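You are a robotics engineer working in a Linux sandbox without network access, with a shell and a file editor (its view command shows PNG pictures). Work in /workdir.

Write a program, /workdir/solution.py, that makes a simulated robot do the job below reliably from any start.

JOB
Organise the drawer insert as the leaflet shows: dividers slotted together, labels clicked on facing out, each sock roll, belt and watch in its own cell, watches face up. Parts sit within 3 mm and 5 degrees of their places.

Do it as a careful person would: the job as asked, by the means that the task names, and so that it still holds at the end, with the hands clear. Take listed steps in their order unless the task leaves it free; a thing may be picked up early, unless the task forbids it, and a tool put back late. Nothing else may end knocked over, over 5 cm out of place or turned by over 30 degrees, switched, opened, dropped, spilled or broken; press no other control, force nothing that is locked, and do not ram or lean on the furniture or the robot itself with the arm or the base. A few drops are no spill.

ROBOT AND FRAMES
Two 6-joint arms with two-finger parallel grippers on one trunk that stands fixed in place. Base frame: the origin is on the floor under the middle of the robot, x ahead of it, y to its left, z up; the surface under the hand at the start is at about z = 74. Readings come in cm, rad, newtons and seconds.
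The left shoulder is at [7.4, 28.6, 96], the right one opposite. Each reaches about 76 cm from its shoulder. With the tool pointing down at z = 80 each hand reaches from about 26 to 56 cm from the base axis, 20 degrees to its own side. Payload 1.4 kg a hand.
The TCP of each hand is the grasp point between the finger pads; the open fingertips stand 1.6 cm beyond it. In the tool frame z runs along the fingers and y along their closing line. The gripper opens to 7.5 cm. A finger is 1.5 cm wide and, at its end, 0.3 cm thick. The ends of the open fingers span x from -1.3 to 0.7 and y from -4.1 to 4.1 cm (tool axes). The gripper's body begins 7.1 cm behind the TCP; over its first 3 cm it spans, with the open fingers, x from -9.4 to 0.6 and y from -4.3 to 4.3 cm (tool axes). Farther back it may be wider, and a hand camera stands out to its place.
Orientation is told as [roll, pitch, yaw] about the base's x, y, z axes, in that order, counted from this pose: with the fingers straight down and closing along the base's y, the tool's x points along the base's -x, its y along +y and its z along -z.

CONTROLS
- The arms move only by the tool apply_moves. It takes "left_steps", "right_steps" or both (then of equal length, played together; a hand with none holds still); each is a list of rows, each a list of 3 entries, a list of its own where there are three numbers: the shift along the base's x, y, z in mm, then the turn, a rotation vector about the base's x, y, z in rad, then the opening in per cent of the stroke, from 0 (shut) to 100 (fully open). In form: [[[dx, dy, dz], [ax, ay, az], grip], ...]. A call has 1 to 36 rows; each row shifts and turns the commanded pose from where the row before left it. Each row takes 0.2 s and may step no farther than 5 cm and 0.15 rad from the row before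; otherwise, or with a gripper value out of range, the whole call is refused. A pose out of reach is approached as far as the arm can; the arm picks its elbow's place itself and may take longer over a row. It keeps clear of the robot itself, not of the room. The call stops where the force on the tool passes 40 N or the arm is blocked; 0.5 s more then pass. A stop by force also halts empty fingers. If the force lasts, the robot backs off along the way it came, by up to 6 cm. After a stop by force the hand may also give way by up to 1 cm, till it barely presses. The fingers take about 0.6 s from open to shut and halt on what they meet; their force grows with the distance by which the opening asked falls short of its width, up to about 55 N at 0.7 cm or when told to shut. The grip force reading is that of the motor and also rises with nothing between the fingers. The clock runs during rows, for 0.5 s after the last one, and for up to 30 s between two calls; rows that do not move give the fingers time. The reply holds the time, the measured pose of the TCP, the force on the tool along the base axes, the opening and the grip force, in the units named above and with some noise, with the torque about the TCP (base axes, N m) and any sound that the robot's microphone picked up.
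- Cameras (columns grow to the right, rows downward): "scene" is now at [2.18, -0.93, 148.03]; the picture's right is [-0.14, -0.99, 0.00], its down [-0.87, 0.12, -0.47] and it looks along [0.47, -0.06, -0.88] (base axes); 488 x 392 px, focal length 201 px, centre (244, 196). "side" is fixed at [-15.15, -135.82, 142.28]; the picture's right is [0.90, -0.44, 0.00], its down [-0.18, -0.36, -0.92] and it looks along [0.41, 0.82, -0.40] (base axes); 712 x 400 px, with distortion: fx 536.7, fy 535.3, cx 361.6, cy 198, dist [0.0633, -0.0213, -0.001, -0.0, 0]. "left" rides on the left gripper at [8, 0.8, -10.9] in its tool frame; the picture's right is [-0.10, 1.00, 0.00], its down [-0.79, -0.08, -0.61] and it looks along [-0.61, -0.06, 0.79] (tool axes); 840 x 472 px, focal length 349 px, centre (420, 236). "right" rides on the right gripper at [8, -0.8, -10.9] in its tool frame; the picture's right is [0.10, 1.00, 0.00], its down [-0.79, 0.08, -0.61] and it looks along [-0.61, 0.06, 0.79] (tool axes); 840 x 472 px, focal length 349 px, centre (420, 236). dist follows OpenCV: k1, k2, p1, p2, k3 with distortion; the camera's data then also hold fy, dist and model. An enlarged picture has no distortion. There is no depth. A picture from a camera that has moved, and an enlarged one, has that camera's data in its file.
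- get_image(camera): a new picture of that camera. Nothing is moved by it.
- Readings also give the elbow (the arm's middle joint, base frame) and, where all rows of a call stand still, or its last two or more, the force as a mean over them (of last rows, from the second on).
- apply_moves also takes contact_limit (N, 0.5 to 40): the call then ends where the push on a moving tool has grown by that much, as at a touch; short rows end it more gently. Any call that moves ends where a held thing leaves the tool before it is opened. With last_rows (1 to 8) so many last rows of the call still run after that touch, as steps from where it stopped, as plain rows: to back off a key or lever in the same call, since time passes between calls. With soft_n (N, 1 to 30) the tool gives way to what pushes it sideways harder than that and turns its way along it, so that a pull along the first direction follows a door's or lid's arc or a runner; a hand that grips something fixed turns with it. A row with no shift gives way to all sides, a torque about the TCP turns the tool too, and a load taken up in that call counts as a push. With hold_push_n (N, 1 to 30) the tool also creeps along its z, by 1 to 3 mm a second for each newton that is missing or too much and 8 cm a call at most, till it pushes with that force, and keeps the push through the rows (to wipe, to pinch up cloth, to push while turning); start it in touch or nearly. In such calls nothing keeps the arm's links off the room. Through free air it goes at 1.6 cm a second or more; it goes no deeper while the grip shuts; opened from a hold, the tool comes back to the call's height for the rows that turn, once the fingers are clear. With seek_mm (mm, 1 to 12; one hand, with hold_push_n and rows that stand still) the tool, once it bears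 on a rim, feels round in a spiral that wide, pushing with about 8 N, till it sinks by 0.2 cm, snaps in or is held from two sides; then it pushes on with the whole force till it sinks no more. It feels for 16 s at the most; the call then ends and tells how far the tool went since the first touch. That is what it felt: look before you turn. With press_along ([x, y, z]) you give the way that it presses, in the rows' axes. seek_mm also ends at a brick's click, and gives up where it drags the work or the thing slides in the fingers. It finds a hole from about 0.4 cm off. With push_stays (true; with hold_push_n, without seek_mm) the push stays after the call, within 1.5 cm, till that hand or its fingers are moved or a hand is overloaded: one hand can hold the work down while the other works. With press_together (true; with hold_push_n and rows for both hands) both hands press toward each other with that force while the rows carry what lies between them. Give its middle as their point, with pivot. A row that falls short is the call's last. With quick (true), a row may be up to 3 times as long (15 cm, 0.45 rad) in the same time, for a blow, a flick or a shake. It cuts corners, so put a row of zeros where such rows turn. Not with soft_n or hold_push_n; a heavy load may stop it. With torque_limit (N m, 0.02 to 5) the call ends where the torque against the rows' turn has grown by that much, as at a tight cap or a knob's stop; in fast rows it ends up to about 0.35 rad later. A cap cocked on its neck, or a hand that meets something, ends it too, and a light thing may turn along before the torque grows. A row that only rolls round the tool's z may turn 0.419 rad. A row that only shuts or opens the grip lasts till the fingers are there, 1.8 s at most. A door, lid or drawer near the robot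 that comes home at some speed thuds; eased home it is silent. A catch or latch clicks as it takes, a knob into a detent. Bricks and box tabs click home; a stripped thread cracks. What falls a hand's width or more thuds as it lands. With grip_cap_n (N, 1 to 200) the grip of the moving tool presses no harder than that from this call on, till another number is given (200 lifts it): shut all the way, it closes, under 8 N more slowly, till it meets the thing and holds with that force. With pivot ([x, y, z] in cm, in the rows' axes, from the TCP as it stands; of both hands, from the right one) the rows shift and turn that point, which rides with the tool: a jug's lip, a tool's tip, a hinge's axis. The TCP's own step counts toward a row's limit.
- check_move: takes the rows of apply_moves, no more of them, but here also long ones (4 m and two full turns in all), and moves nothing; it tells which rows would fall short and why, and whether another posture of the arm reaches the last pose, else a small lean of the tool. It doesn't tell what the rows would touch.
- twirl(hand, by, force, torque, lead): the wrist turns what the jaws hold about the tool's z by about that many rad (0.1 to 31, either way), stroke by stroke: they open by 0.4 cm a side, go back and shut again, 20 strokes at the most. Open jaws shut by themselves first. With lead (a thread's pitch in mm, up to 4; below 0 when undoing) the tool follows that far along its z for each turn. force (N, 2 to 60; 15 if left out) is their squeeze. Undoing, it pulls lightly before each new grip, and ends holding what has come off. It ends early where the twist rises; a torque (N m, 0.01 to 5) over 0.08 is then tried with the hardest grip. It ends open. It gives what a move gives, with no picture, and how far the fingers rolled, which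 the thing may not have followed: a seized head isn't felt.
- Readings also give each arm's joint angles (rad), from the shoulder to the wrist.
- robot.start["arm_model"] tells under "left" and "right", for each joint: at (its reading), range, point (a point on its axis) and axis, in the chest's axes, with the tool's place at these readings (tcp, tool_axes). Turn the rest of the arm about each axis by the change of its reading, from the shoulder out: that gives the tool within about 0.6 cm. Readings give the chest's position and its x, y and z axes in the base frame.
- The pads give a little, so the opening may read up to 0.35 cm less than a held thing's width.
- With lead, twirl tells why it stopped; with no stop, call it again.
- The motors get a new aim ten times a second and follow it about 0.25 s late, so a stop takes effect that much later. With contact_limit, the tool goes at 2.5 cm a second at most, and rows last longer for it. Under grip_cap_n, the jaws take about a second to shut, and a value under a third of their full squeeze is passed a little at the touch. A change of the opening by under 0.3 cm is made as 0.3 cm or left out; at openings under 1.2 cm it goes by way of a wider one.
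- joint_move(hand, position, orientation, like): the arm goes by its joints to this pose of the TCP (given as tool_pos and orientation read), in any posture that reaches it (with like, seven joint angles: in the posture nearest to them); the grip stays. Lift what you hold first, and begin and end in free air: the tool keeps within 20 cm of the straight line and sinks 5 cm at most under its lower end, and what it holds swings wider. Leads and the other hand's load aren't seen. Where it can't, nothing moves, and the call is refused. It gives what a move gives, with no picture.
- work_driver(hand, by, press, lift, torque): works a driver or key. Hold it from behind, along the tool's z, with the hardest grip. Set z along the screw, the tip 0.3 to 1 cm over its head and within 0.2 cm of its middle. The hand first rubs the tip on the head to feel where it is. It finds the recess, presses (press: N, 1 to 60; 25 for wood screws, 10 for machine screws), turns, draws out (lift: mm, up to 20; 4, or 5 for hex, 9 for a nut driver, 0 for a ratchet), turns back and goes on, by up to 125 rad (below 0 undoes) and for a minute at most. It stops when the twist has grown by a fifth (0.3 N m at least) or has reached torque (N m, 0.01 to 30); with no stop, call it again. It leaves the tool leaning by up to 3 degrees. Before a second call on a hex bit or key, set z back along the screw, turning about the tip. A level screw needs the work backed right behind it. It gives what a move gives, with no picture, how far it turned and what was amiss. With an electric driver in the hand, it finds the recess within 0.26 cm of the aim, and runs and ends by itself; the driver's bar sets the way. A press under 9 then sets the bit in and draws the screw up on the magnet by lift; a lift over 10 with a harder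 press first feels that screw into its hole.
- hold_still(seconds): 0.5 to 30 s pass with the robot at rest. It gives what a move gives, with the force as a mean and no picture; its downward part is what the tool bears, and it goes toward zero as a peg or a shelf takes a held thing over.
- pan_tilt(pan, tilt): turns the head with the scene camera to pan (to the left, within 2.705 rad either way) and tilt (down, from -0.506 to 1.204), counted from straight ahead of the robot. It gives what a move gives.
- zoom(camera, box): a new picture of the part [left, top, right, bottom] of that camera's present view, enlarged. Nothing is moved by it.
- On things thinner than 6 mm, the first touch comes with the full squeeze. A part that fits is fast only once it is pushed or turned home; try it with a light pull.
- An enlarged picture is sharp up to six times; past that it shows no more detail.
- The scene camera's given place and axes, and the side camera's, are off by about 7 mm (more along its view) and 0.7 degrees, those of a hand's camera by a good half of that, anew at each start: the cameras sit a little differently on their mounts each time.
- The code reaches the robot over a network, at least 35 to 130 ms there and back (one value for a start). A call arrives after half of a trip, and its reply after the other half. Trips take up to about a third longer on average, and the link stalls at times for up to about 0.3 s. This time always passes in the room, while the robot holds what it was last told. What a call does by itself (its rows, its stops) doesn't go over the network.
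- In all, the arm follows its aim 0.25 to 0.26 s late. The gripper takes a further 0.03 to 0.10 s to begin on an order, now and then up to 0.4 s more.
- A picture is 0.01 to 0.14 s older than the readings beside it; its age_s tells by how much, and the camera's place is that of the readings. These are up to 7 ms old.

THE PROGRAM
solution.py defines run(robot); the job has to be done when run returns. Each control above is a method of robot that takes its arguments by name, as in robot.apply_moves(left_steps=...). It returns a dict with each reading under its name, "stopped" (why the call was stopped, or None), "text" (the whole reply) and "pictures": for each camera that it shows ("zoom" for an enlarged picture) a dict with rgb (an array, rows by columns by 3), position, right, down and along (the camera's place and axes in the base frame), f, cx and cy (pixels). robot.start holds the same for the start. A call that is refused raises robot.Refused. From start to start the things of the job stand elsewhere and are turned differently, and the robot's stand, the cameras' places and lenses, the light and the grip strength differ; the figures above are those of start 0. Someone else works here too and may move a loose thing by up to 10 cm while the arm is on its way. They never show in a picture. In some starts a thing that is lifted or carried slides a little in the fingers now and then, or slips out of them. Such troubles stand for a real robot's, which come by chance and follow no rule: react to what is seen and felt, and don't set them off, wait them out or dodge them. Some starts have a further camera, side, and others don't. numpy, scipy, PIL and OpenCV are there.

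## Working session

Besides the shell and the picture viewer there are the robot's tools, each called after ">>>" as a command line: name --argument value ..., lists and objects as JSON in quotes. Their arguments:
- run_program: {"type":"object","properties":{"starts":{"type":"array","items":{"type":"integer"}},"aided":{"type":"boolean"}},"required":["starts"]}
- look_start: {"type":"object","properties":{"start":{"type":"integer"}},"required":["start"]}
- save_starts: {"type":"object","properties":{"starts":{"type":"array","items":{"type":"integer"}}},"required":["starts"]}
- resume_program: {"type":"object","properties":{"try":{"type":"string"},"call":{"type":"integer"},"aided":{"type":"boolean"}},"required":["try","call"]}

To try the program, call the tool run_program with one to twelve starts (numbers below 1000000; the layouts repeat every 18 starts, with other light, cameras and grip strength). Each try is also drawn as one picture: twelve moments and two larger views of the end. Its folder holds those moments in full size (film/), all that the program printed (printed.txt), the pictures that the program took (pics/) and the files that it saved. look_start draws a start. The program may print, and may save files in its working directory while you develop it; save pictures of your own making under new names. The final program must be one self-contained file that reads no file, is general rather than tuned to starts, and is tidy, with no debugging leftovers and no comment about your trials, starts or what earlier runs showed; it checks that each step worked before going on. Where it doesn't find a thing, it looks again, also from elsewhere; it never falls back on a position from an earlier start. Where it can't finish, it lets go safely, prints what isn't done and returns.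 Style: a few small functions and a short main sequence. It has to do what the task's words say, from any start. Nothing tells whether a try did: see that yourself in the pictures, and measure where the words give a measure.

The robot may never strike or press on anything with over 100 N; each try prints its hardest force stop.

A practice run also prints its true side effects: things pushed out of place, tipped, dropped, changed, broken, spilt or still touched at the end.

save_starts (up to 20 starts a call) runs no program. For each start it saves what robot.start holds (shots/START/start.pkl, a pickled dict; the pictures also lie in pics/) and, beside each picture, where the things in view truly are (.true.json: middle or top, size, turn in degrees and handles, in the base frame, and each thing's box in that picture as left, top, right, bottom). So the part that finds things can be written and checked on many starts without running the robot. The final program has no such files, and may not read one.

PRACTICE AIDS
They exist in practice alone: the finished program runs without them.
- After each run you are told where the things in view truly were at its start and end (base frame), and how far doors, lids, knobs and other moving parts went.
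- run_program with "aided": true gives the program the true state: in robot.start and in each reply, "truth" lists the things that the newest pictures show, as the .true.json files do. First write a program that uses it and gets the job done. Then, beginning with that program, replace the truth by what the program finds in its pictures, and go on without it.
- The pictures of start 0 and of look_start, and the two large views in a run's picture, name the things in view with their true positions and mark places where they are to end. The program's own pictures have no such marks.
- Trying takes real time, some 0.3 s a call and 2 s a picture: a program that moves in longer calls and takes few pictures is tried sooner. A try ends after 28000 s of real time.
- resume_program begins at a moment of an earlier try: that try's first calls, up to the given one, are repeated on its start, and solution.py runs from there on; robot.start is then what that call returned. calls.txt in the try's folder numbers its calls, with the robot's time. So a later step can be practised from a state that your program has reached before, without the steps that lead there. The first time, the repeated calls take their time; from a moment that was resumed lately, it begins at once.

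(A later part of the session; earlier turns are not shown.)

```bash
cd /workdir && cat src/f_bench.py src/g_carry.py
```

```text
# ---------------------------------------------------------------- the work place

def copies(things):
    return [Thing(t.shape, t.T) for t in things]


def shifted(view, X):
    """Moves a view, with the hand that it sees, by the transform X."""
    for part in [view] + view.cover:
        part.T = X @ part.T


class Bench:
    """What is known of the work place, and the ways to look at it."""

    def __init__(self, robot, dividers, labels, items):
        self.robot, self.dividers, self.labels, self.items = robot, dividers, labels, items
        self.left, self.right = self.arms = Arm(robot, 'left'), Arm(robot, 'right')
        self.parts = dividers + labels + items
        self.insert, self.rack = self.kit = [Thing(INSERT), Thing(RACK)]
        self.unseen, self.limits = [UNSEEN], []
        self.head = self.lookout = None

    def things(self, *but):
        """Everything that is known to stand on the table."""
        but += tuple(arm.held for arm in self.arms)
        return [t for t in self.kit + self.parts + self.unseen if t.T is not None and t not in but]

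    def scenery(self, *but):
        return self.things(*but) + self.limits[1:]

    def other(self, arm):
        return self.left if arm is self.right else self.right

    def obstacles(self, arm):
        return self.things() + self.limits + [Thing(GUARD, self.other(arm).T)]

    def fits(self, arm, T, margin):
        """Whether a hand reaches a pose and has room there."""
        return arm.room(T) > 0.06 and clearance(arm.parts(T), self.obstacles(arm), margin) >= margin

    def travel(self, arm, T, margin=1.5):
        if arm.room(T) < -0.04:
            raise Trouble(f'a pose is out of reach of the {arm.side} arm')
        if arm is self.right:
            self.lookout = None
        arm.swing(arm.calibration.angles(T), self.obstacles(arm), margin)

    def park(self, arm):
        s = 1 if arm is self.left else -1
        goal = angles_for(inv(FEET[arm.side]) @ hand_pose((13, 55 * s, 100), 70 * DEG * s))
        if arm is self.right:
            self.lookout = None
        if abs(goal - arm.q).max() > 0.1:
            arm.swing(goal, self.obstacles(arm) if self.limits else [])

    def make_way(self, arm, watch=False):
        """Takes the other arm aside; the right one can go where its camera watches the insert."""
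        if arm is self.right or not watch:
            self.park(self.other(arm))
        elif not self.lookout:
            poses = (hand_pose((x, -37, 25), yaw * DEG, pitch * DEG)
                     for pitch in (42, 28) for yaw in (80, 68, 56) for x in (-4, 2, -8))
            pose = next((T for T in poses if self.right.room(T) > 0.1), None)
            if pose is None:
                return self.park(self.right)
            self.right.grip(0, 1)
            self.travel(self.right, pose)
            self.lookout = self.look(self.right)

    def picture(self, camera, T):
        """A new view from a camera that is thought to be at this pose, or at a function of its own."""
        picture = self.robot.get_image(camera=camera)['pictures'][camera]
        view = View(picture, T(camera_pose(picture)))
        view.camera, view.picture = camera, picture
        return view

    def enlarged(self, view, point, breadth):
        """A new and sharper view of so many cm around a point of a view whose camera has not moved."""
        half = view.f * breadth / 2 / norm(point - view.T[:3, 3]) * view.size / view.size[0]
        half = np.clip(half, view.size / 12, view.size / 2.2)
        middle = np.clip(view.pixel(np.array(point, float)), half, view.size - half)
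        zoom = self.robot.zoom(camera=view.camera, box=np.r_[middle - half, middle + half].tolist())
        zoom = zoom['pictures']['zoom']
        close = View(zoom, view.T @ inv(camera_pose(view.picture)) @ camera_pose(zoom))
        close.cover = view.cover + [t for arm in self.arms if arm.side != view.camera and self.limits
                                    for t in arm.outline()]
        return close

    def watch(self, point, breadth):
        """Views of a place from the head and, if it is on the lookout, from the right hand."""
        return [self.enlarged(view, point, breadth) for view in (self.head, self.lookout) if view]

    def find_kit(self):
        """Finds the insert and the rack with the head's camera, and from them the arms' feet."""
        for tilt in (1.0, 0.9, 1.1):
            self.robot.pan_tilt(pan=0.05, tilt=tilt)
            view, kit = self.picture('scene', lambda T: shift(-42, 0, -74.8) @ T), copies(self.things(UNSEEN))
            search(view, kit, [], spread([7, 7, 0.7], [0.7, 0.7, 3]), np.zeros(3), 0.7, 8)
            shifted(view, inv(kit[0].T))
            views = [self.enlarged(view, (0, y, 0), 78) for y in (-30, 0, 30)]
            kit = copies(self.things(UNSEEN))
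            share = fit(views, kit, [], spread(0.5, 0.5), np.zeros(3))[0]
            log('kit', share)
            if share > 0.62:
                break
        else:
            raise Trouble('the drawer insert was not found')
        shifted(view, inv(kit[0].T))
        told = camera_pose(view.picture)
        base = frame(rz(gap(told, view.T)[5]), view.T[:3, 3]) @ shift(*-told[:3, 3])
        self.head, self.limits = view, [BEYOND, Thing(PLATFORM, base)]
        for arm in self.arms:
            arm.calibration.foot = base @ FEET[arm.side]
            arm.update(arm.reply)

    def on_insert(self, T):
        return (abs(apply(inv(self.insert.T), T[:3, 3])[:2]) < (13, 16)).all()

    def follow_insert(self):
        """Measures the insert again; if it has been shifted, its places and contents go along."""
        riders = [t for t in self.things(self.rack, UNSEEN) if self.on_insert(t.T)]
        view, others = self.enlarged(self.head, self.insert.middle(), 56), self.scenery(*riders)
        centre, near, far = self.insert.T[:3, 3], copies(riders), copies(riders)
        share = fit([view], near, others, spread([0.15, 0.15, 0], [0, 0, 0.5]), centre)[0]
        if share < 0.5:
            better = search(view, far, others, spread([4, 4, 0], [0, 0, 10]), centre, 0.6)[0]
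            share, near = (better, far) if better > share + 0.15 else (share, near)
        X = near[0].T @ inv(self.insert.T)
        log('  insert', round(share, 2), gap(np.eye(4), X)[[0, 1, 5]] * [1, 1, 57]); keep(None, 'insert', view, riders[1:])
        if share > 0.5 and norm(apply(X, INSERT.corners) - INSERT.corners).max() > 0.2:
            for thing in riders:
                thing.T = X @ thing.T
            for part in self.parts:
                part.place = X @ part.place
            return X
        return np.eye(4)

    def look(self, arm):
        """A view from a hand's camera, placed by the kit; it also refines the arm's calibration."""
        calibration = arm.calibration
        view = self.picture(arm.side, lambda _: calibration.camera(arm.q, arm.play))
        view.cover, eye = hand_parts(view.T @ inv(calibration.mount), arm.width), view.T[:3, 3]
        rates = calibration.rates(arm.q, arm.play)
        doubt = calibration.doubt(rates)
        blur = norm(pixel_rates(view, apply(view.T, [[0, 0, 28]] * 2), np.eye(2), eye) @ doubt).max()
        marks = self.kit + [d for d in self.dividers if d.known and d is not arm.held]
        kit, others = copies(marks), self.scenery(*marks) + self.other(arm).outline() + arm.parts()[4:]
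        view.share, info = fit([view], kit, others, 1.5 * doubt, eye) if blur < 4 else (0.0, None)
        if view.share < 0.5:
            far = copies(marks)
            share, far_info = search(view, far, others, doubt * max(1.3, 5 / blur), eye, 0.7)
            if share > max(0.55, view.share + 0.15):
                view.share, info, kit = share, far_info, far
        if view.share > 0.35:
            shifted(view, inv(kit[0].T))
            calibration.learn(arm.q, arm.play, rates, view.T, info)
            arm.update(arm.reply)
        return view

    def calibrate(self, arm):
        """Shows the kit to a hand's camera in varied postures, the first of them well above it."""
        s = 1 if arm is self.left else -1
        stances = [((-2, 4 * s, 20), -25 * s, 15, 0), ((-6, 14 * s, 20), 15 * s, 5, 0),
                   ((0, 2 * s, 15), -70 * s, 25, 0), ((-4, 8 * s, 14), 30 * s, 20, 15 * s),
                   ((2, 22 * s, 14), -40 * s, 0, -10 * s), ((-9, -4 * s, 13), -95 * s, 20, 0),
                   ((0, 0, 13), 0, 30, 0), ((-4, 16 * s, 12), -80 * s, -10, 0),
                   ((6, -6 * s, 13), -35 * s, 20, 0)]
        calibration, pictures = arm.calibration, []
        for p, *turns in stances:
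            poses = [hand_pose(p, *np.add(turns, (0, lean, 0)) * DEG) for lean in (0, 10, 20, 30)]
            for T in [T for T in poses if self.fits(arm, T, 3)][:1]:
                self.travel(arm, T, 3)
                pictures.append(self.look(arm).picture)
                calibration.renew()
        calibration.mount, share = find_mount(pictures, calibration.mount, arm.width)
        log('mount', arm.side, share, calibration.mount[:3, 3], len(calibration.sightings))
        if len(calibration.sightings) < 4 or share < 0.7:
            raise Trouble(f'the {arm.side} arm could not be calibrated')
        calibration.renew()
        arm.update(arm.reply)

    def inspect(self, point, count=1, back=7.5):
        """Views of a point from the nearer hand's camera: a steep one first, then from other sides."""
        point = np.array(point, float)
        arm = min(self.arms, key=lambda a: norm(a.calibration.foot[:3, 3] - point) - 8 * (a is self.left))
        self.make_way(arm, self.lookout and point[1] > -5)
        if arm.opening < 7.5:
            arm.grip(7.5, 1)
        turns = itertools.product(range(-150, 151, 15), (-20, -10, 0, 10, 20, 32, 45), (0, -22, 22, -42, 42))
        poses = [hand_pose(point, *np.multiply(angles, DEG)) @ shift(z=-back) for angles in turns]
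        poses = [T for T in poses if arm.room(T) > 0.12]
        eyes = np.array([(T @ arm.calibration.mount)[:3, 3] - point for T in poses]).reshape(-1, 3)
        eyes /= norm(eyes)[:, None]
        merit = eyes[:, 2] - [0.05 * abs(arm.calibration.angles(T, rounds=0) - arm.q).max() for T in poses]
        apart, views = np.full(len(poses), 0.6), []
        for _ in range(count):
            for k in np.argsort(-merit - 1.5 * apart):
                sight = point + np.outer(np.arange(3.5, back + 10, 0.3), eyes[k])
                if (self.fits(arm, poses[k], 1.5)
                        and all(t.distance(sight).min() > 0.3 for t in self.kit + self.limits)):
                    self.travel(arm, poses[k])
                    views.append(self.look(arm))
                    apart = np.minimum(apart, norm(eyes - eyes[k]))
                    break
        return [self.balance(view) for view in views]

    def balance(self, view):
        return balance(view, self.scenery(*self.labels, *self.items, UNSEEN))

    def from_above(self, *points):
        """The head's views of these places, with both arms out of its way."""
        for arm in self.arms:
            self.park(arm)
        return [self.balance(self.enlarged(self.head, point, 60)) for point in points]
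# ---------------------------------------------------------------- picking up and putting down

Grasp = namedtuple('Grasp', 'T width cost')     # the hand's pose on a part, and the width it holds
Spot = namedtuple('Spot', 'put rest way')       # where a part is let go, where it then rests, and how
LAST_RESORT = 2.0                               # the cost of a grasp that is only taken at need


class Part(Thing):
    """A thing that has to be brought to its place; its kind tells how it is found, held and checked."""
    squeeze, hover, watched, loose = 200, 4.5, True, 0.12

    def __init__(self, name, shape, place, T=None):
        super().__init__(shape, T, name)
        self.place, self.known, self.done = place, T is not None, False
        self.breadth = 1.6 * norm(np.ptp(shape.corners, axis=0))

    def slack(self, T):
        """How much wider than it the fingers open to take it from a pose."""
        return 1.0

    def stops(self, bench):
        return []

    def vantage(self, arm, hand):
        """Where the hand takes a last look before it goes to this pose."""
        return raised(hand, 6)


def grasp_at(centre, R, depth, width, cost=0.0):
    """A grasp whose fingertips go this deep past a centre."""
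    return Grasp(frame(R, centre) @ shift(0.13, 0, depth - 1.52), width, cost)


def reach_ease(arm, hand):
    """How easily an arm reaches a pose and the way up from it, up to 1; below 0: not safely."""
    if hand[2, 2] > -0.35 or arm.room(hand) < 0:
        return -9.0
    return min(1.0, (min(arm.room(hand), arm.room(raised(hand, 6))) - 0.08) / 0.25)


def space_ease(hand, opening, obstacles):
    """How much room a hand has at a pose, up to 1; below 0: too little."""
    *fingers, body = hand_parts(hand, opening)
    return min(1.0, (clearance(fingers, obstacles, 0.3) - 0.09) / 0.06,
               (clearance(hand_parts(raised(hand, 0.4), opening)[:2], obstacles, 0.6) - 0.12) / 0.4,
               clearance([body, Thing(WRIST_PARTS, hand)], obstacles, 1.6) - 0.6)


def strain(hand):
    """A cost for leaning, and a high one where that lays the hand's camera flat."""
    return 0.5 * np.arccos(-hand[2, 2].clip(-1, 1)) ** 2 + 2 * (hand[2, 0] < -0.75)


def plan_move(bench, part):
    """The arm, grasp and spot that begin the shortest series of regrasps to the part's place."""
    obstacles, grasps, memory = bench.things(part) + bench.limits, part.grasps(), {}

    def recall(function, hand, key, *args):
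        entry = function, (hand.round(2) + 0.0).tobytes(), key
        if entry not in memory:
            memory[entry] = function(*args)
        return memory[entry]

    def moves(T, level, least):
        """The worth of each way from a pose to the spots of a level, given with their onward worth."""
        for arm, grasp in itertools.product(bench.arms, [g for g in grasps if g.cost < LAST_RESORT or least < 0]):
            for spot, onward in level:
                ends = (T @ grasp.T, grasp.width + part.slack(T)), (spot.put @ grasp.T, grasp.width + 0.4)
                ease = recall(reach_ease, ends[0][0], arm, arm, ends[0][0])
                if ease <= least:
                    break
                ease = min(ease, recall(reach_ease, ends[1][0], arm, arm, ends[1][0]))
                for hand, opening in ends:
                    if ease > least:
                        ease = min(ease, recall(space_ease, hand, opening, hand, opening, obstacles))
                if ease > least:
                    yield onward + ease - grasp.cost - sum(strain(hand) for hand, _ in ends), arm, grasp, spot

    for least in (0.0, -0.3):
        level, rest = [(goal, goal.rest[2, 3] - goal.put[2, 3]) for goal in part.goals()], part.stops(bench)
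        while level:
            best = max(moves(part.T, level, least), key=lambda move: move[0], default=None)
            if best:
                return best[1:]
            worth = [[move[0] for move in moves(stop.rest, level, least + 0.1)] for stop in rest]
            level = [(stop, max(w)) for stop, w in zip(rest, worth) if w]
            rest = [stop for stop, w in zip(rest, worth) if not w]
    return None, None, None


def pick_up(bench, arm, part, grasp):
    """Takes a part and lifts it, once it has been seen in its place from right above."""
    bench.make_way(arm, part.watched)
    arm.grip(grasp.width + part.slack(part.T), 1)
    bench.travel(arm, part.vantage(arm, part.T @ grasp.T))
    part.confirm(bench, arm)
    hand = part.T @ grasp.T
    arm.settle(raised(hand, 2.5), 0.2)
    arm.settle(hand, 0.12)
    if norm(gap(hand, arm.T)[:3]) > 0.5:
        raise Trouble('the fingers do not get down beside it')
    arm.grip(0, 1, grip_cap_n=part.squeeze)
    log('  picked', bench.robot.n, 'width', arm.width, 'of', grasp.width, 'force', arm.reply[arm.side + '_grasp_force'], gap(hand, arm.T)[:3])
    if not 0.5 * grasp.width < arm.width < grasp.width + 0.9:
        raise Trouble('the fingers did not catch it')
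    x = gap(inv(grasp.T), inv(arm.T) @ part.T)
    part.T, arm.span = arm.T @ nudge(inv(grasp.T), x * [1, 0, 1, 0, 1, 0]), grasp.width
    arm.take(part)
    arm.back_off()


def measure(part, views, others, near, far, centre):
    """Fits a part to views within the near doubt; or within the far one, where that is clearly better."""
    results = []
    for afar in (0, 1, 1):
        trial = Thing(part.shape, part.T)
        if afar:
            match(views, [trial], others, far, centre)
        results.append((fit(views, [trial], others, near, centre)[0] - 0.1 * afar, trial.T))
        if results[0][0] > 0.8:
            break
    log('  measure', part.name, *[(round(float(s), 2), gap(part.T, T)[:3], (gap(part.T, T)[3:] / DEG).round(1)) for s, T in results[:1] + sorted(results[1:], key=lambda r: -r[0])[:1]])
    share, part.T = max(results, key=lambda r: r[0])
    for v in views: keep(None, 'measure', v, [part])
    return share


def check_hold(bench, arm):
    """Measures where a held part sits between the fingers, in which it may have slid."""
    part, axes = arm.held, arm.T[:3, :3]
    views = [bench.look(arm)] + bench.watch(part.middle(), part.breadth)
    turn = 25 / part.breadth
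    measure(part, views, bench.scenery(), spread([part.loose, 0.04, part.loose], [0.2 * turn, turn, 0.2 * turn], axes),
            spread([0.5, 0.02, 0.5], [0.1, min(5 * turn, 12), 0.1], axes), arm.T[:3, 3])
    arm.take(part)


def set_down(arm, place):
    """Lowers a part stage by stage, watching that it does not catch on anything, and lets go."""
    hand = place @ inv(arm.hold)
    arm.settle(shift(z=arm.held.hover - 1.5) @ hand, 0.25)
    for height, within in ((2.5, 0.25), (0.5, 0.1), (0, 0.13)):
        arm.slide(shift(z=height) @ hand, 0.7, False)
        if arm.T[2, 3] > hand[2, 3] + height + 0.6:
            raise Trouble('it has caught on something')
        arm.settle(shift(z=height) @ hand, within, tries=4)
    log('  set down', gap(place, arm.held.T)[:3], gap(place, arm.held.T)[3:] / DEG)
    arm.let_go(0.5)


def deliver(bench, arm, spot, tries=4):
    """Brings the held part to a spot and leaves it there."""
    part = arm.held
    try:
        bench.travel(arm, shift(z=part.hover) @ spot.put @ inv(arm.hold))
        X = bench.follow_insert() if bench.on_insert(spot.put) else np.eye(4)
        if not np.allclose(X, np.eye(4)):
            spot = Spot(X @ spot.put, X @ spot.rest, spot.way)
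            bench.travel(arm, shift(z=part.hover) @ spot.put @ inv(arm.hold))
        check_hold(bench, arm)
        spot.way(arm, spot.put)
        part.T = spot.rest
    except Trouble as trouble:
        if not arm.held or tries == 1:
            raise
        print(f'{part.name}: {trouble}; trying again')
        arm.back_off(max(1.0, spot.put[2, 3] + part.hover - part.T[2, 3]))
        deliver(bench, arm, spot, tries - 1)


def recover(bench, arm, origin):
    """Frees a hand after a mishap; what it still holds goes back to where it came from."""
    for step in (lambda: arm.held and arm.back_off(),
                 lambda: arm.held and deliver(bench, arm, Spot(origin, origin, set_down), 1),
                 lambda: arm.let_go(), lambda: arm.astray and arm.back_off(2)):
        with contextlib.suppress(Trouble):
            step()


def bring(bench, part, mishaps=4):
    """Brings a part to its place, by way of stops where one grasp will not do. Tells if it is there."""
    for _ in range(mishaps + 8):
        arm = None
        try:
            if not part.known:
                part.locate(bench)
                part.known = True
            if part.done or not mishaps:
                break
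            origin = part.T
            arm, grasp, spot = plan_move(bench, part)
            if not arm:
                log('NO PLAN', part.name, part.T)
                break
            log('MOVE', part.name, bench.robot.n, arm.side, grasp.width, 'from', part.T[:3, 3], describe(part.T @ grasp.T), 'to', spot.put[:3, 3], describe(spot.put @ grasp.T), spot.way.__name__, 't', arm.reply['time'])
            pick_up(bench, arm, part, grasp)
            deliver(bench, arm, spot)
            part.review(bench, arm)
        except Trouble as trouble:
            print(f'{part.name}: {trouble}')
            log('TROUBLE', bench.robot.n, part.name, trouble)
            part.known, mishaps = False, mishaps - 1
            for hand in bench.arms:
                if hand is arm or hand.astray:
                    recover(bench, hand, origin if arm else None)
            if mishaps < 0:
                break
    return part.done
```

```bash
cd /workdir && cat src/h_dividers.py src/i_labels.py src/j_items.py src/z_main.py; cat dev/trace.py dev/build.sh dev/x6.py dev/sub.py dev/lg.sh
```

```text
# ---------------------------------------------------------------- dividers

def slot_divider(arm, place):
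    """Dips one end under the rim, finds the wall with it, levels out and slides down the slots."""
    half = arm.held.shape.high[0, 0]
    ends = apply(arm.hold, [(-half, 0, -2), (half, 0, -2)])

    def pose(along, height, tilt=0.0):
        corner = shift(half + along, 0, height - FLOOR_Z - 2) @ frame(ry(tilt))
        return place @ corner @ shift(-half, 0, 2) @ inv(arm.hold)

    tilt = 0.75 / half
    arm.settle(pose(-0.7, 7, tilt), 0.25, ends)
    arm.settle(pose(-0.7, 5.3, tilt), 0.2, ends)
    arm.slide(pose(0.4, 5.4, tilt), 0.4, False)
    arm.slide(pose(0.4, 5.4), 0.4, False)
    arm.settle(pose(0, 5.3), 0.13, ends)
    for height in (4.2, 3.2, 2.0, FLOOR_Z):
        arm.slide(pose(0, height), 0.4, False)
        if apply(arm.T, ends)[:, 2].max() > height + 0.45:
            log('  jam', height, apply(inv(place) @ arm.T, ends).ravel() + [half, 0, 2.8, -half, 0, 2.8])
            arm.relax()
            raise Trouble('it does not go down its slots')
    arm.bear(pose(0, FLOOR_Z), (0, 0, -8), arm.T[:3, 3])
    arm.relax()
    log('  slotted', apply(inv(place) @ arm.T, ends).ravel() + [half, 0, 2.8, -half, 0, 2.8])
    arm.let_go()


class Divider(Part):
    hover = 7.0

    def slack(self, T):
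        return 2.0

    def grasps(self):
        return [grasp_at((x, 0, 0.7), hand_pose(0, 0, lean * DEG)[:3, :3], 0.5, 0.4,
                         0.1 * abs(x) + 0.01 * abs(lean - 11))
                for lean in (0, 10, 17, 24, 30, 36)
                for x in ((-1.8, 1.8, -5.5) if self.shape is LONG else (0, -1.5, -6.5))]

    def goals(self):
        return [Spot(self.place, self.place, slot_divider)]

    def measure(self, bench, views, slide):
        axes = self.T[:3, :3]
        return measure(self, views, bench.scenery(self), spread([0.1, 0.05, 0.1], [0.1, 0.4, 0.15], axes),
                       spread([slide, 0.02, 0.6], [0.1, 2, 0.1], axes), self.T[:3, 3])

    def locate(self, bench):
        views = bench.from_above(self.middle()) + bench.inspect(self.middle(), 2, 14)
        if self.measure(bench, views, 3) < 0.45:
            raise Trouble('it was not found')
        self.done = self.seated()

    def confirm(self, bench, arm):
        if self.measure(bench, [bench.look(arm)] + bench.watch(self.middle(), self.breadth), 1) < 0.4:
            raise Trouble('it is not where it was')

    def seated(self):
        return abs(apply(self.T, self.shape.corners) - apply(self.place, self.shape.corners)).max() < 0.3

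    def review(self, bench, arm):
        share = self.measure(bench, [bench.look(arm)] + bench.watch(self.middle(), self.breadth), 0.02)
        self.done = share > 0.4 and self.seated()
        if not self.done:
            raise Trouble('it is not seated')
        self.T = self.place


def make_dividers():
    places = [frame(rz(-90 * DEG), (x, 0, FLOOR_Z + 2)) for x in LONG_X]
    places += [shift(0, y, FLOOR_Z + 2) for y in SHORT_Y]
    names = 'back long', 'front long', 'right short', 'middle short', 'left short'
    return [Divider(name + ' divider', LONG if 'long' in name else SHORT, place, shift(2, y, 2))
            for name, place, y in zip(names, places, RACK_Y)]
# ---------------------------------------------------------------- labels

def straddle(arm, place):
    """Lowers a label's long leg beside the wall, leans it on the wall and slides the label down."""
    tips = apply(arm.hold, box((-0.7,), (-2.2, 2.2), (-2,)))
    for x, z in ((-0.35, 2.3), (-0.35, 0.7)):
        arm.settle(place @ shift(x, 0, z) @ inv(arm.hold), 0.13, tips)
    for x, z in ((0.2, 0.7), (0.1, 0)):
        arm.slide(place @ shift(x, 0, z) @ inv(arm.hold), 0.3, False)
    log('  straddle', gap(place, arm.held.T)[:3], gap(place, arm.held.T)[3:] / DEG)
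    if arm.held.T[2, 3] > place[2, 3] + 0.3:
        arm.slide(place @ shift(0.1, 0, -0.15) @ inv(arm.hold), 0.3, False)
    if arm.held.T[2, 3] > place[2, 3] + 0.3:
        raise Trouble('it does not go over the wall')


def hang_label(arm, place):
    straddle(arm, place)
    arm.let_go()


def click_label(arm, place):
    """Presses a label onto the wall, harder and harder, till it is heard to snap home."""
    label, arm.heard = arm.held, ''
    straddle(arm, shift(z=0.7) @ place)
    for force in (5, 11, 17, 23, 29):
        arm.bear(place @ inv(arm.hold), (0, 0, -force), place[:3, 3])
        log('  press', force, gap(place, arm.held.T)[:3], gap(place, arm.held.T)[3:] / DEG, arm.reply[arm.side + '_wrist_force'], arm.heard)
        label.done = 'snap' in arm.heard or 'click' in arm.heard
        if label.done:
            break
    arm.relax()
    if not label.done:
        raise Trouble('it does not click on')
    arm.let_go()


class Label(Part):
    def grasps(self):
        """From all round it: by its ends, by its legs, and from its web to its short leg."""
        grasps = []
        for angle, flip in itertools.product(np.arange(48) * 7.5 * DEG, (0, np.pi)):
            R = ry(angle) @ rz(flip)
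            grasps.append(grasp_at((0, 0, 0.2 if R[2, 2] < 0.2 else -0.4), R, 0.4, 4.4))
            for y in (0, -1.1, 1.1):
                if abs(R[2, 2]) > 0.7:
                    grasps.append(grasp_at((0, y, -0.3), rz(90 * DEG) @ R, 0.4, 1.68, 0.3 * abs(y)))
                if R[2, 2] < -0.7:
                    grasps.append(grasp_at((0.4, y, -0.3), ry(90 * DEG) @ rz(90 * DEG) @ R, 0.6, 1.6,
                                           0.7 + 0.3 * abs(y)))
        return grasps

    def goals(self):
        return [Spot(self.place, self.place, click_label)]

    def stops(self, bench):
        """It can hang on the insert's left wall, or be laid or tipped over on the empty rack."""
        stops = [Spot(shift(z=0.7) @ T, T, hang_label)
                 for T in (bench.insert.T @ frame(rz(90 * DEG), (x, 15.5, RIM_Z)) for x in (-8.3, 0, 8.3))]
        others = bench.things(self, *bench.kit)
        middle = max([(2, 28, 1), (2, 23, 1), (2, 33, 1)],
                     key=lambda p: min(t.distance([p], 5)[0] for t in others))
        for yaw, (turn, tilt) in itertools.product(np.arange(8) * 45, ((90, 0), (90, 25), (180, 0), (180, 30))):
            poses = [frame(rz(yaw * DEG) @ ry(-angle * DEG), middle) for angle in (turn + tilt, turn)]
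            put, rest = [shift(z=-apply(T, self.shape.corners)[:, 2].min()) @ T for T in poses]
            stops.append(Spot(shift(z=0.05) @ put, rest, set_down))
        return stops

    def leads(self, bench):
        """Places where it may be: where it was, then where its colour shows in ever more views."""
        if self.T is not None:
            yield self.middle()
        surveys = [lambda: bench.from_above((2, 36, 1), (0, 0, 3))]
        places = [(-11, 38, 1), (2, 40, 1), (15, 39, 1), (0, 26, 1), (-6, 0, 3), (8, 0, 3), (-15, 12, 1), (-15, -12, 1)]
        if self.T is not None:
            places.sort(key=lambda p: norm(p - self.middle()))
        tried = []
        for survey in surveys + [functools.partial(bench.inspect, p, 1, 14) for p in places]:
            blobs = [blob for view in survey() for blob in label_blobs(view, self.name)]
            log('  leads', self.name, [(round(b[0]), b[1][:2].round()) for b in blobs])
            for _, point, _ in sorted(blobs, key=lambda blob: -blob[0])[:2]:
                if -19 < point[0] < 25 and -16 < point[1] < 56 and all(norm(point - p) > 2 for p in tried):
                    tried.append(point)
                    yield point

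    def locate(self, bench):
        for point in self.leads(bench):
            for count in (3, 6):
                views = bench.inspect(point, count)
                T, share, lead = fit_label(views, self.name, point, bench.scenery(self), self.T)
                if T is None or share > 0.5 and lead > 0.08:
                    break
            for v in views: keep(None, self.name, v, [Thing(self.shape, T, self.name)] if share else [])
            log('  located', self.name, round(share, 2), round(lead, 2), share and (T[:3, 3], T[:3, 0], T[:3, 2]))
            if share > 0.45:
                self.T = T
                return
        raise Trouble('it was not found')

    def confirm(self, bench, arm):
        trial, view = Thing(self.shape, self.T, self.name), bench.look(arm)
        share = fit([view], [trial], bench.scenery(self), spread(0.08, 1.5))[0]
        log('  confirm', round(share, 2), gap(self.T, trial.T)[:3], gap(self.T, trial.T)[3:] / DEG); keep(None, 'confirm', view, [trial])
        if share < 0.36:
            raise Trouble('it is not where it was')
        self.T = trial.T

    def review(self, bench, arm):
        self.known = self.done


def make_labels():
    return [Label(name, shape, shift(-12.5, y, RIM_Z)) for name, (shape, y) in LABELS.items()]
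# ---------------------------------------------------------------- socks, belts and watches

class Item(Part):
    squeeze, hover, watched, loose = 20, 6.7, False, 0.2
    retouches = 2
    ROUND, ACROSS, ENDS = np.arange(0, 360, 15), (90, 270), (0, 180)
    # for each kind: the yaws of a hold, its width, and its heights with their costs
    HOLDS = {'sock': [(ACROSS, 4.9, {2.7: 0, 3.3: 0.4}), (ENDS, 5.6, {2.9: 0.1, 3.6: 0.4, 4.1: 0.8})],
             'belt': [(ROUND, 5.7, {2.1: 0, 2.6: 0.4})],
             'watch': [(ACROSS, 4.45, {2.2: 0, 2.8: 0.4}), (ENDS, 5.25, {2.3: 0.2, 2.9: 0.6}),
                       (ROUND, 3.6, {4.6: LAST_RESORT})]}

    def slack(self, T):
        return 0.6 if T[2, 3] > FLOOR_Z / 2 else 1.2

    def vantage(self, arm, hand):
        pose = raised(hand, 3.5) @ shift(z=-4)
        return pose if arm.room(pose) > 0.06 else raised(hand, 6)

    def turns(self):
        """The yaws in which it looks the same."""
        return np.array(self.ROUND if 'belt' in self.name else self.ENDS) * DEG

    def grasps(self):
        return [grasp_at((0, 0, height), hand_pose(0, yaw * DEG, lean * DEG)[:3, :3], 0.7, width, cost)
                for yaws, width, heights in self.HOLDS[self.name.split()[1]]
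                for height, cost in heights.items() for yaw in yaws
                for lean in (-25, -12, 0, 10, 20, 28, 35, 41, 46)]

    def spots(self, place, turns, drops):
        return [Spot(shift(z=drop) @ place @ frame(rz(yaw)), place @ frame(rz(yaw)), set_down)
                for yaw in turns for drop in drops]

    def goals(self):
        return self.spots(self.place, self.turns(), (0.15, 0.6, 1.1))

    def stops(self, bench):
        """It can wait in an empty cell near the middle, or on a free part of the mat."""
        turns, others = np.arange(4) * 90 * DEG, bench.things(self, *bench.kit)
        cells = [item.place for item in bench.items if item is not self and not item.done
                 and abs(item.place[1, 3]) < 5 and item.place[0, 3] < 5]
        spots = np.insert(mesh(np.arange(-10, 13, 2), np.arange(-38, -21, 2)), 2, 2, axis=1)
        room = np.min([t.distance(spots, 5) for t in others], 0) - 0.02 * spots[:, 0]
        mat = [shift(*spots[room.argmax(), :2])] if room.max() > 4 else []
        return [spot for place in cells + mat for spot in self.spots(place, turns, (0.15,))]

    def measure(self, bench, views, reach):
        """Fits its edges near where it is thought to be; tells whether they and its colours are there."""
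        rocking = len(set(ground(apply(self.T, 0.6 * self.shape.corners)))) > 1
        yaw, (rise, tilt) = 0 if 'belt' in self.name else 5, (0.3, 7) if rocking else (0.03, 0.5)
        trial = Thing(self.shape, self.T, self.name)
        share = measure(trial, views, bench.scenery(self), spread([0.2, 0.2, rise], [tilt, tilt, yaw]),
                        spread([reach, reach, 0], [0, 0, 3 * yaw]), self.middle())
        score, seen = sum(likeness(view, self.shape, trial.T[:3, :3], trial.T[None, :3, 3]) for view in views)[:, 0]
        log('   item', self.name, 'share %.2f score %.1f seen %.1f' % (share, score / (seen + 0.01), seen), 'at', trial.T[:3, 3], round(np.arctan2(trial.T[1, 0], trial.T[0, 0]) / DEG, 1))
        if share < 0.25 or score <= 0 or norm(trial.middle() - self.middle()) > 2.5:
            return False
        self.T = trial.T
        return True

    def locate(self, bench):
        survey_items(bench)
        if not self.known:
            raise Trouble('it was not found')

    def confirm(self, bench, arm):
        if not self.measure(bench, [bench.balance(bench.look(arm))], 0.7):
            raise Trouble('it is not where it was')

    def misfit(self):
        """How far (cm, degrees) it is from its place."""
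        x = min((gap(self.T, self.place @ frame(rz(yaw))) for yaw in self.turns()), key=lambda x: abs(x[5]))
        return norm(x[:3]), norm(x[3:5] if 'belt' in self.name else x[3:]) / DEG

    def judge(self):
        """It is done when it sits well in its place, or at least in its cell after some retouches."""
        off, turned = self.misfit()
        self.done = off < 0.27 and turned < 4.5 or self.retouches < 0 and off < 1.4
        log('  judged', self.name, round(off, 2), round(turned, 1), self.done)

    def review(self, bench, arm):
        views = [bench.look(arm)] + bench.watch(self.middle(), 40)
        if not self.measure(bench, [bench.balance(view) for view in views], 0.5):
            raise Trouble('it is not where it was put')
        self.retouches -= self.misfit()[0] < 1.4
        self.judge()


def survey_items(bench):
    """Checks the known items from the head, and looks for the others from there and from the hands."""
    views = bench.from_above((2, -35, 2), (0, 0, 2))
    bench.follow_insert()
    for item in bench.items:
        item.known = item.known and item.measure(bench, views, 0.3)
    lost = [item for item in bench.items if not item.known]
    if lost:
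        points = [item.middle() for item in lost if item.T is not None][:2]
        for point in points + [(-8, -26, 3), (-8, -44, 3), (5, -44, 3), (15, -44, 3), (15, -24, 3), (5, -26, 3)]:
            views += bench.inspect(point, 1, 14)
        for v in views: keep(None, 'items', v)
        xy = mesh(np.arange(-17, 23, 1.25), np.arange(-55, 13, 1.25))
        xy = xy[(xy[:, 1] < -18) | (xy[:, 0] > 15) & (xy[:, 1] < -10)]
        xy = np.vstack([xy] + [item.place[:2, 3] for item in bench.items if not bench.unseen])
        for item in bench.items:
            if item.known:
                xy = xy[norm(xy - item.T[:2, 3]) > 4]
        found, bench.unseen = find_items(views, [item.name for item in lost], xy), []
        for item in lost:
            item.T, score = found.get(item.name, (None, -9))
            log('  found', item.name, round(score, 1))
        for item in lost:
            item.known = item.T is not None and item.measure(bench, views, 0.3)
    for item in bench.items:
        item.done = False
        if item.known:
            item.judge()


def make_items():
    return [Item(name, shape, shift(*cell, FLOOR_Z)) for name, (shape, cell) in ITEMS.items()]
# ---------------------------------------------------------------- the job

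def prepare(bench):
    for arm in bench.arms:
        bench.park(arm)
    bench.find_kit()
    bench.calibrate(bench.right)
    bench.park(bench.right)
    bench.calibrate(bench.left)


def do_step(bench, parts):
    """One step of the leaflet; a part that gives trouble is tried again after the others."""
    for attempt in range(2):
        for part in parts:
            if not part.done:
                part.known = part.known and not attempt
                bring(bench, part)
                checkpoint(bench, part.name.replace(' ', '_'))
    return all(part.done for part in parts)


def organise(bench):
    prepare(bench)
    if not (do_step(bench, bench.dividers[:2]) and do_step(bench, bench.dividers[2:])):
        raise Trouble('without all dividers there are no cells to fill')
    do_step(bench, bench.labels)
    for _ in range(2):
        do_step(bench, bench.items[:6])
        do_step(bench, bench.items[6:])
        survey_items(bench)
        if all(item.done for item in bench.items):
            break


def run(robot):
    bench = Bench(robot, make_dividers(), make_labels(), make_items())
    try:
        organise(bench)
    except (Trouble, robot.Refused) as trouble:
        print(f'Stopping: {trouble}')
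    for arm in bench.arms:
        with contextlib.suppress(Trouble, robot.Refused):
            bench.park(arm)
    missing = [part.name for part in bench.parts if not part.done]
    print('Not done: ' + ', '.join(missing) if missing else 'The drawer insert is organised.')


# ---- dev only
import pickle, time, traceback, io
np.set_printoptions(precision=2, suppress=True, linewidth=170)
LOGF = open('log.txt', 'w')
_print = print
def log(*a): _print(*a, file=LOGF, flush=True)
def print(*a):
    log('PRINT', SPY[0].n, *a)
    if a[0].startswith(('Not done', 'The drawer', 'Stopping')): _print(*a)
LIMIT = 2700
class TimeUp(BaseException): pass
def describe(T):
    R = T[:3, :3]; return '[yaw %.0f lean %.0f]' % (np.arctan2(-R[0, 1], R[1, 1]) / DEG, np.sign(-R[2, 0]) * np.arccos(min(1, -R[2, 2])) / DEG)
SPY = []
class Spy:
    def __init__(s, robot): s._r, s.start, s.Refused, s.n, s.calls = robot, robot.start, robot.Refused, 0, []; SPY.append(s)
    def __getattr__(s, name):
        f = getattr(s._r, name)
        def g(**kw):
            r = f(**kw); s.n += 1
            extra = [str(v)[:200] for k, v in r.items() if ('reach' in k or k in ('stopped', 'heard')) and v]
            if extra: log('#', s.n, name, extra)
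            s.calls.append((s.n, name, kw, {k: v for k, v in r.items() if k != 'pictures'}))
            if r.get('time', 0) > LIMIT: raise TimeUp
            return r
        return g
VIEWS = []
def keep(b, tag, view, things=None):
    if not hasattr(view, 'jpg'): view.jpg = cv2.imencode('.jpg', view.image.clip(0, 255).astype(np.uint8), [1, 85])[1]
    VIEWS.append((SPY[0].n, tag, view.T.copy(), view.f, view.centre, view.jpg, [(t.name, t.T.copy()) for t in (things or [])],
                  [(t.T.copy(), [c for c, _ in t.shape.solids]) for t in view.cover]))
_look = Bench.look
def look(s, arm, *a, **k):
    T = arm.T; t = time.process_time(); v = _look(s, arm, *a, **k)
    log('look', s.robot.n, arm.side, 'share %.2f' % v.share, 'at', arm.T[:3, 3], 'moved', gap(T, arm.T)[:3], gap(T, arm.T)[3:] / DEG, 't %.1f' % (time.process_time() - t))
    keep(s, 'look', v, s.things(*s.kit, UNSEEN)); return v
Bench.look = look
class _P(pickle.Pickler):
    def persistent_id(s, o):
        if isinstance(o, Spy): return ('R',)
        if isinstance(o, type) and globals().get(o.__name__) is o: return ('G', o.__name__)
        if isinstance(o, (Shape, Thing)):
            for k, v in globals().items():
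                if v is o and k.isupper(): return ('G', k)
                if isinstance(v, dict) and k.isupper():
                    for kk, vv in v.items():
                        if vv[0] is o: return ('D', k, kk)
        if isinstance(o, np.ndarray) and o.size > 100000: return ('N',)
def checkpoint(b, name):
    for a in b.arms: a.reply = {k: v for k, v in a.reply.items() if k != 'pictures'}
    f = io.BytesIO(); _P(f).dump(b)
    open('ck_%d_%s.pkl' % (b.robot.n, name), 'wb').write(f.getvalue()); log('checkpoint', name, b.robot.n); dump(b.robot)
def restore(robot, path):
    class U(pickle.Unpickler):
        def persistent_load(s, p): return robot if p[0] == 'R' else None if p[0] == 'N' else globals()[p[1]] if p[0] == 'G' else globals()[p[1]][p[2]][0]
    robot.n = int(path.split('/')[-1].split('_')[1])
    return U(open(path, 'rb')).load()
def dump(spy): pickle.dump(spy.calls, open('calls.pkl', 'wb')); pickle.dump(VIEWS, open('views.pkl', 'wb'))
def traced(body):
    def run(robot):
        spy = Spy(robot)
        try: body(spy)
        except TimeUp: _print('dev time limit'); log('TIME UP')
        except Exception: _print(traceback.format_exc()[-1000:]); log(traceback.format_exc())
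        dump(spy)
    return run
#!/bin/bash
# usage: dev/build.sh experiment.py
cd /workdir
( for f in src/[a-z]_*.py; do cat $f; echo; echo; done; [ -n "$1" ] && cat dev/trace.py "$@" ) > solution.py
python -c "import ast;ast.parse(open('solution.py').read())"
run = traced(run)
def sub(f,*pairs):
    s=open(f).read()
    for a,b in zip(pairs[::2],pairs[1::2]):
        assert s.count(a)==1,(f,a,s.count(a)); s=s.replace(a,b)
    open(f,'w').write(s)
def between(f,a,b,new):
    s=open(f).read(); i=s.index(a); j=s.index(b,i) if b else len(s); open(f,'w').write(s[:i]+new+s[j:])
#!/bin/bash
# usage: lg.sh run from-pattern to-pattern  (compact log without looks and tables)
sed -n "/$2/,/$3/p" /workdir/runs/$1*/log.txt | grep -vE "^look|^ \[|ITEM TABLE|^checkpoint|^TROUBLE" | sed -E 's/array\(//g; s/\]\)/]/g; s/ +/ /g; s/\[ /[/g; s/ \]/]/g; s/(-?)0\.( |,|\])/0\2/g; s/np.float64//g' | cut -c1-${4:-200}
```

```bash
cd /workdir && ls runs | tail -14; dev/lg.sh 026_start48 "mount left" "Stopping" 220 | head -50
```

```text
023_start29
023_start33
026_start36
026_start37
026_start38
026_start39
026_start40
026_start41
026_start42
026_start43
026_start44
026_start45
026_start48
026_start53
mount left 0.9035674434794941 [8.71 0.82 -10.94] 9
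MOVE back long divider 51 left 0.4 from [2. 20.5 2.] [yaw -0 lean 36] to [4. 0 2.8] [yaw -90 lean 36] slot_divider t 149.4
 measure back long divider (0.48, [-0.13, -0.03, 0.07], [-0.2, 0 , 0]) (0.38, [0.24, 0.06, -1.6], [-0.1, 1.5, 0])
 picked 62 width 0.3 of 0.4 force 55.3 [-0.03 0.1 -0.06]
 insert 0.79 [0.02 0 -0.03]
 measure back long divider (0.68, [0.01, -0.13, -0.03], [0.1, 0 , 0.1]) (0.58, [0.01, -0.14, -0.03], [0.1, 0 , 0.1])
PRINT 68 back long divider: a pose is out of reach of the left arm; trying again
 insert 0.82 [0.03 0 -0.03]
 measure back long divider (0.7, [0 , 0.02, -0.01], [0, 0, 0]) (0.6, [0 , 0.02, -0.01], [0, 0, 0])
PRINT 74 back long divider: a pose is out of reach of the left arm; trying again
 insert 0.81 [0.02 0 -0.03]
 measure back long divider (0.69, [0.02, -0.03, -0.03], [0 , 0 , 0.1]) (0.59, [0.02, -0.03, -0.03], [0 , 0 , 0.1])
PRINT 79 back long divider: a pose is out of reach of the left arm; trying again
 insert 0.81 [0.02 0 -0.03]
 measure back long divider (0.69, [0 , -0.02, 0.01], [0.1, 0 , 0]) (0.59, [0 , -0.02, 0.01], [0, 0, 0])
PRINT 84 back long divider: a pose is out of reach of the left arm
 measure back long divider (0.77, [-0.05, -0.02, 0.06], [-0.2, 0 , -0.1]) (0.67, [-0.05, -0.02, 0.06], [-0.2, 0 , -0.2])
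 set down [-0.09 0 0.07] [0.04 0.3 0.07]
 measure back long divider (0.79, [-0.02, 0.01, 0.05], [-0.1, 0 , 0.1]) (0.69, [-0.03, 0.01, 0.04], [-0.1, 0.1, 0.1])
MOVE back long divider 112 left 0.4 from [1.98 20.51 2.05] [yaw 0 lean 36] to [4. 0 2.8] [yaw -90 lean 36] slot_divider t 252.9
 measure back long divider (0.58, [-0.14, -0.04, 0.05], [-0.1, 0.2, 0]) (0.38, [0.35, 0.15, -1.38], [0 , 3.6, -0.1])
 picked 131 width 0.3 of 0.4 force 55.5 [0 0.06 -0.01]
 insert 0.8 [0.03 0 -0.03]
 measure back long divider (0.67, [0.03, -0.05, -0.02], [-0.2, -0.1, 0]) (0.57, [0.03, -0.06, -0.02], [-0.2, -0.1, 0])
PRINT 137 back long divider: a pose is out of reach of the left arm; trying again
 insert 0.81 [0.02 0 -0.02]
 measure back long divider (0.71, [0 , -0.02, -0.01], [-0.1, 0 , 0]) (0.61, [0 , -0.02, -0.01], [-0.1, 0 , -0.1])
PRINT 142 back long divider: a pose is out of reach of the left arm; trying again
 insert 0.8 [0.02 0 -0.02]
 measure back long divider (0.69, [-0.04, -0.01, 0.03], [0.1, 0 , 0.1]) (0.59, [-0.04, -0.02, 0.04], [0.1, 0 , 0.1])
PRINT 148 back long divider: a pose is out of reach of the left arm; trying again
 insert 0.8 [0.03 0 -0.03]
 measure back long divider (0.69, [0.01, -0.03, -0.03], [0 , 0.1, 0]) (0.6, [0.01, -0.04, -0.03], [0 , 0 , -0.1])
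PRINT 153 back long divider: a pose is out of reach of the left arm
 measure back long divider (0.78, [-0.03, -0.01, 0.06], [-0.3, 0 , -0.1]) (0.68, [-0.03, -0.01, 0.06], [-0.3, 0 , -0.1])
 set down [0.16 0 0.11] [-0.07 -0.28 0.07]
 measure back long divider (0.8, [0.15, 0.05, 0], [-0.1, 0 , 0])
MOVE back long divider 179 left 0.4 from [2.13 20.56 2.05] [yaw 0 lean 36] to [4. 0 2.8] [yaw -90 lean 36] slot_divider t 362.6
 measure back long divider (0.56, [-0.1 , -0.05, 0.05], [-0.1, 0.3, 0]) (0.5, [0.03, -0.06, -0.57], [0 , 3.5, -0.1])
 picked 192 width 0.3 of 0.4 force 55.6 [0.18 -0.13 0.11]
 insert 0.78 [0.03 -0.01 -0.03]
 measure back long divider (0.67, [0 , -0.14, 0.03], [-0.3, 0 , 0.1]) (0.57, [0 , -0.15, 0.03], [-0.3, 0 , 0.1])
PRINT 198 back long divider: a pose is out of reach of the left arm; trying again
 insert 0.79 [0.02 -0.01 -0.03]
 measure back long divider (0.7, [0.01, -0.01, 0.03], [0, 0, 0]) (0.6, [0.01, -0.02, 0.03], [0, 0, 0])
PRINT 203 back long divider: a pose is out of reach of the left arm; trying again
 insert 0.79 [0.02 0 -0.02]
 measure back long divider (0.71, [0.02, 0.01, -0.05], [0.1, 0 , 0.1]) (0.61, [0.02, 0.01, -0.05], [0.1, 0 , 0.1])
PRINT 208 back long divider: a pose is out of reach of the left arm; trying again
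PRINT 208 back long divider: a pose is out of reach of the left arm
```

```bash
cd /workdir && dev/lg.sh 026_start53 "mount left" "Stopping" 220 | head -50; grep -n "LAY" dev/mock.py | head -3; grep -c jam runs/026*/log.txt
```

```text
mount left 0.9742544115574991 [7.73 0.97 -10.04] 9
MOVE back long divider 52 left 0.4 from [2. 20.5 2.] [yaw -0 lean 24] to [4. 0 2.8] [yaw -90 lean 24] slot_divider t 157.6
 measure back long divider (0.58, [-0.1 , 0 , 0.12], [-0.1, 0.3, 0.2]) (0.4, [0.01, -0.01, -0.4], [0 , 2.6, 0.1])
 picked 65 width 0.3 of 0.4 force 54.5 [-0.05 0.06 -0.01]
 insert 0.81 [0 -0.01 -0.01]
 measure back long divider (0.69, [-0.03, -0.12, -0.05], [-0.2, 0.1, 0]) (0.6, [-0.02, -0.14, -0.06], [-0.2, 0.1, 0])
 jam 2.0 [-0.01 0.01 2.42 -0.01 0.02 2.51]
PRINT 84 back long divider: it does not go down its slots; trying again
 insert 0.53 [0 1.95 -2.05]
 measure back long divider (0.22, [0.08, -0.05, -0.33], [0.3, -0.5, 0.4]) (0.56, [-0.01, 0.08, -1.04], [3.3, -0.5, 0])
 jam 3.2 [0.29 -0.29 3.47 0.28 -0.34 3.89]
PRINT 120 back long divider: it does not go down its slots; trying again
 insert 0.46 [1.97 -0.56 -1.64]
 measure back long divider (0.24, [0.03, 0.23, -0.27], [1.2, 0 , 0.2]) (0.54, [0.01, 0.33, -0.55], [6.8, -0.7, -0.1])
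 jam 3.2 [-0.08 -0.52 4.19 -0.08 -0.3 4.14]
PRINT 153 back long divider: it does not go down its slots; trying again
 insert 0.48 [1.29 -0.55 -1.58]
 measure back long divider (0.18, [0.02, 0.08, -0.16], [0.4, 0 , 0.3]) (0.53, [-0.04, 0.23, -0.88], [7. , -0.2, -0.3])
 jam 3.2 [0.24 -0.41 3.65 0.24 -0.33 3.98]
PRINT 181 back long divider: it does not go down its slots
 measure back long divider (0.39, [-0.15, -0.04, -0.24], [0.1, 2.9, 0]) (0.54, [-0.57, 0.23, 0.43], [0.4, 10.5, -0.6])
 measure back long divider (0.05, [0.07, 0.03, 0.12], [0 , 0.3, -0.2]) (-0.05, [-3.04, -0.01, -0.96], [0 , 1.9, -0.1])
PRINT 211 back long divider: it was not found
 measure back long divider (0.07, [-0.05, -0.03, 0.03], [0 , 0.3, -0.2]) (-0.06, [-2.94, 0.03, -1.37], [0.1, 2.1, -0.1])
PRINT 217 back long divider: it was not found
 measure back long divider (0.07, [-0.05, -0.02, 0.02], [0 , 0.2, -0.1]) (-0.05, [7.09, -0.27, -0.83], [0.1, 0.7, -0.1])
PRINT 223 back long divider: it was not found
 measure back long divider (0.07, [0.02, 0.02, 0.03], [0 , -0.1, 0]) (-0.04, [1.1 , -0.04, -1.02], [0.1, 2.7, -0.3])
PRINT 229 back long divider: it was not found
MOVE front long divider 229 left 0.4 from [2. 24.3 2.] [yaw -0 lean 10] to [-3.99 2.1 2.8] [yaw -92 lean 10] slot_divider t 493.4
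 measure front long divider (0.5, [0.07, 0 , 0.01], [0, 0, 0]) (0.32, [0.32, 0.07, -0.16], [0 , -2. , -0.4])
PRINT 253 front long divider: the fingers do not get down beside it
 measure front long divider (0.25, [0.08, 0.04, 0.08], [0 , 0.2, 0.1]) (0.13, [0.27, 0.16, -0.38], [0 , 0.9, 0.1])
PRINT 263 front long divider: it was not found
 measure front long divider (0.25, [0.01, 0.01, 0], [0 , 0.1, 0]) (0.05, [0.27, 0.14, -1.09], [0 , 2.8, -0.2])
PRINT 269 front long divider: it was not found
 measure front long divider (0.25, [0 , 0 , -0.02], [0, 0, 0]) (0.03, [0.27, -0.06, -1.37], [0 , 1.1, 0.2])
PRINT 275 front long divider: it was not found
 measure front long divider (0.25, [0.01, 0.01, 0], [0 , 0.1, 0]) (0.08, [-0.31, -0.11, -1.39], [0 , 1.9, 0.2])
PRINT 281 front long divider: it was not found
 measure back long divider (0.09, [0.04, 0 , -0.13], [0, 0, 0]) (-0.04, [-4.73, 0.13, -1.51], [0 , 0.9, 0])
PRINT 287 back long divider: it was not found
 measure back long divider (0.1, [0.03, -0.01, -0.03], [0 , 0.2, -0.1]) (-0.05, [-1.61, -0.04, -1.05], [0 , 0.9, 0])
PRINT 293 back long divider: it was not found
 measure back long divider (0.1, [0.02, -0.01, -0.03], [0 , 0.5, 0]) (-0.04, [-4.35, 0.16, -1.81], [0 , -0.4, 0.2])
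PRINT 299 back long divider: it was not found
 measure back long divider (0.1, [0.04, -0.01, 0.02], [0 , 0.1, 0]) (-0.03, [0.08, -0.01, -1.05], [0 , -0.5, 0.1])
PRINT 305 back long divider: it was not found
 measure back long divider (0.07, [0 , -0.01, 0], [0 , 0.2, 0]) (-0.06, [-2.95, 0.08, -1.23], [0 , 1.1, 0.3])
PRINT 311 back long divider: it was not found
4:LAY={0:(35.5,-4),1:(45.9,-4),2:(40.5,1),3:(40.5,6),4:(40.5,6),5:(45.5,11),6:(39.9,1.9),7:(45.5,-4),8:(35.5,6),9:(40.5,6),10:(40.5,1),11:(45.5,6),12:(50.4,-3.5),13:(45.5,11),14:(45.5,6),15:(50.5,6),16:(40.5,11),17:(45.5,-4)}
7:    b=Bench(R,make_dividers(),make_labels(),make_items()); base=inv(shift(*LAY[lay],74.8)); b.limits=[BEYOND,Thing(PLATFORM,base)]
runs/026_start36/log.txt:1
runs/026_start37/log.txt:7
runs/026_start38/log.txt:2
runs/026_start39/log.txt:0
runs/026_start40/log.txt:0
runs/026_start41/log.txt:2
runs/026_start42/log.txt:0
runs/026_start43/log.txt:3
runs/026_start44/log.txt:0
runs/026_start45/log.txt:0
runs/026_start48/log.txt:0
runs/026_start53/log.txt:4
```

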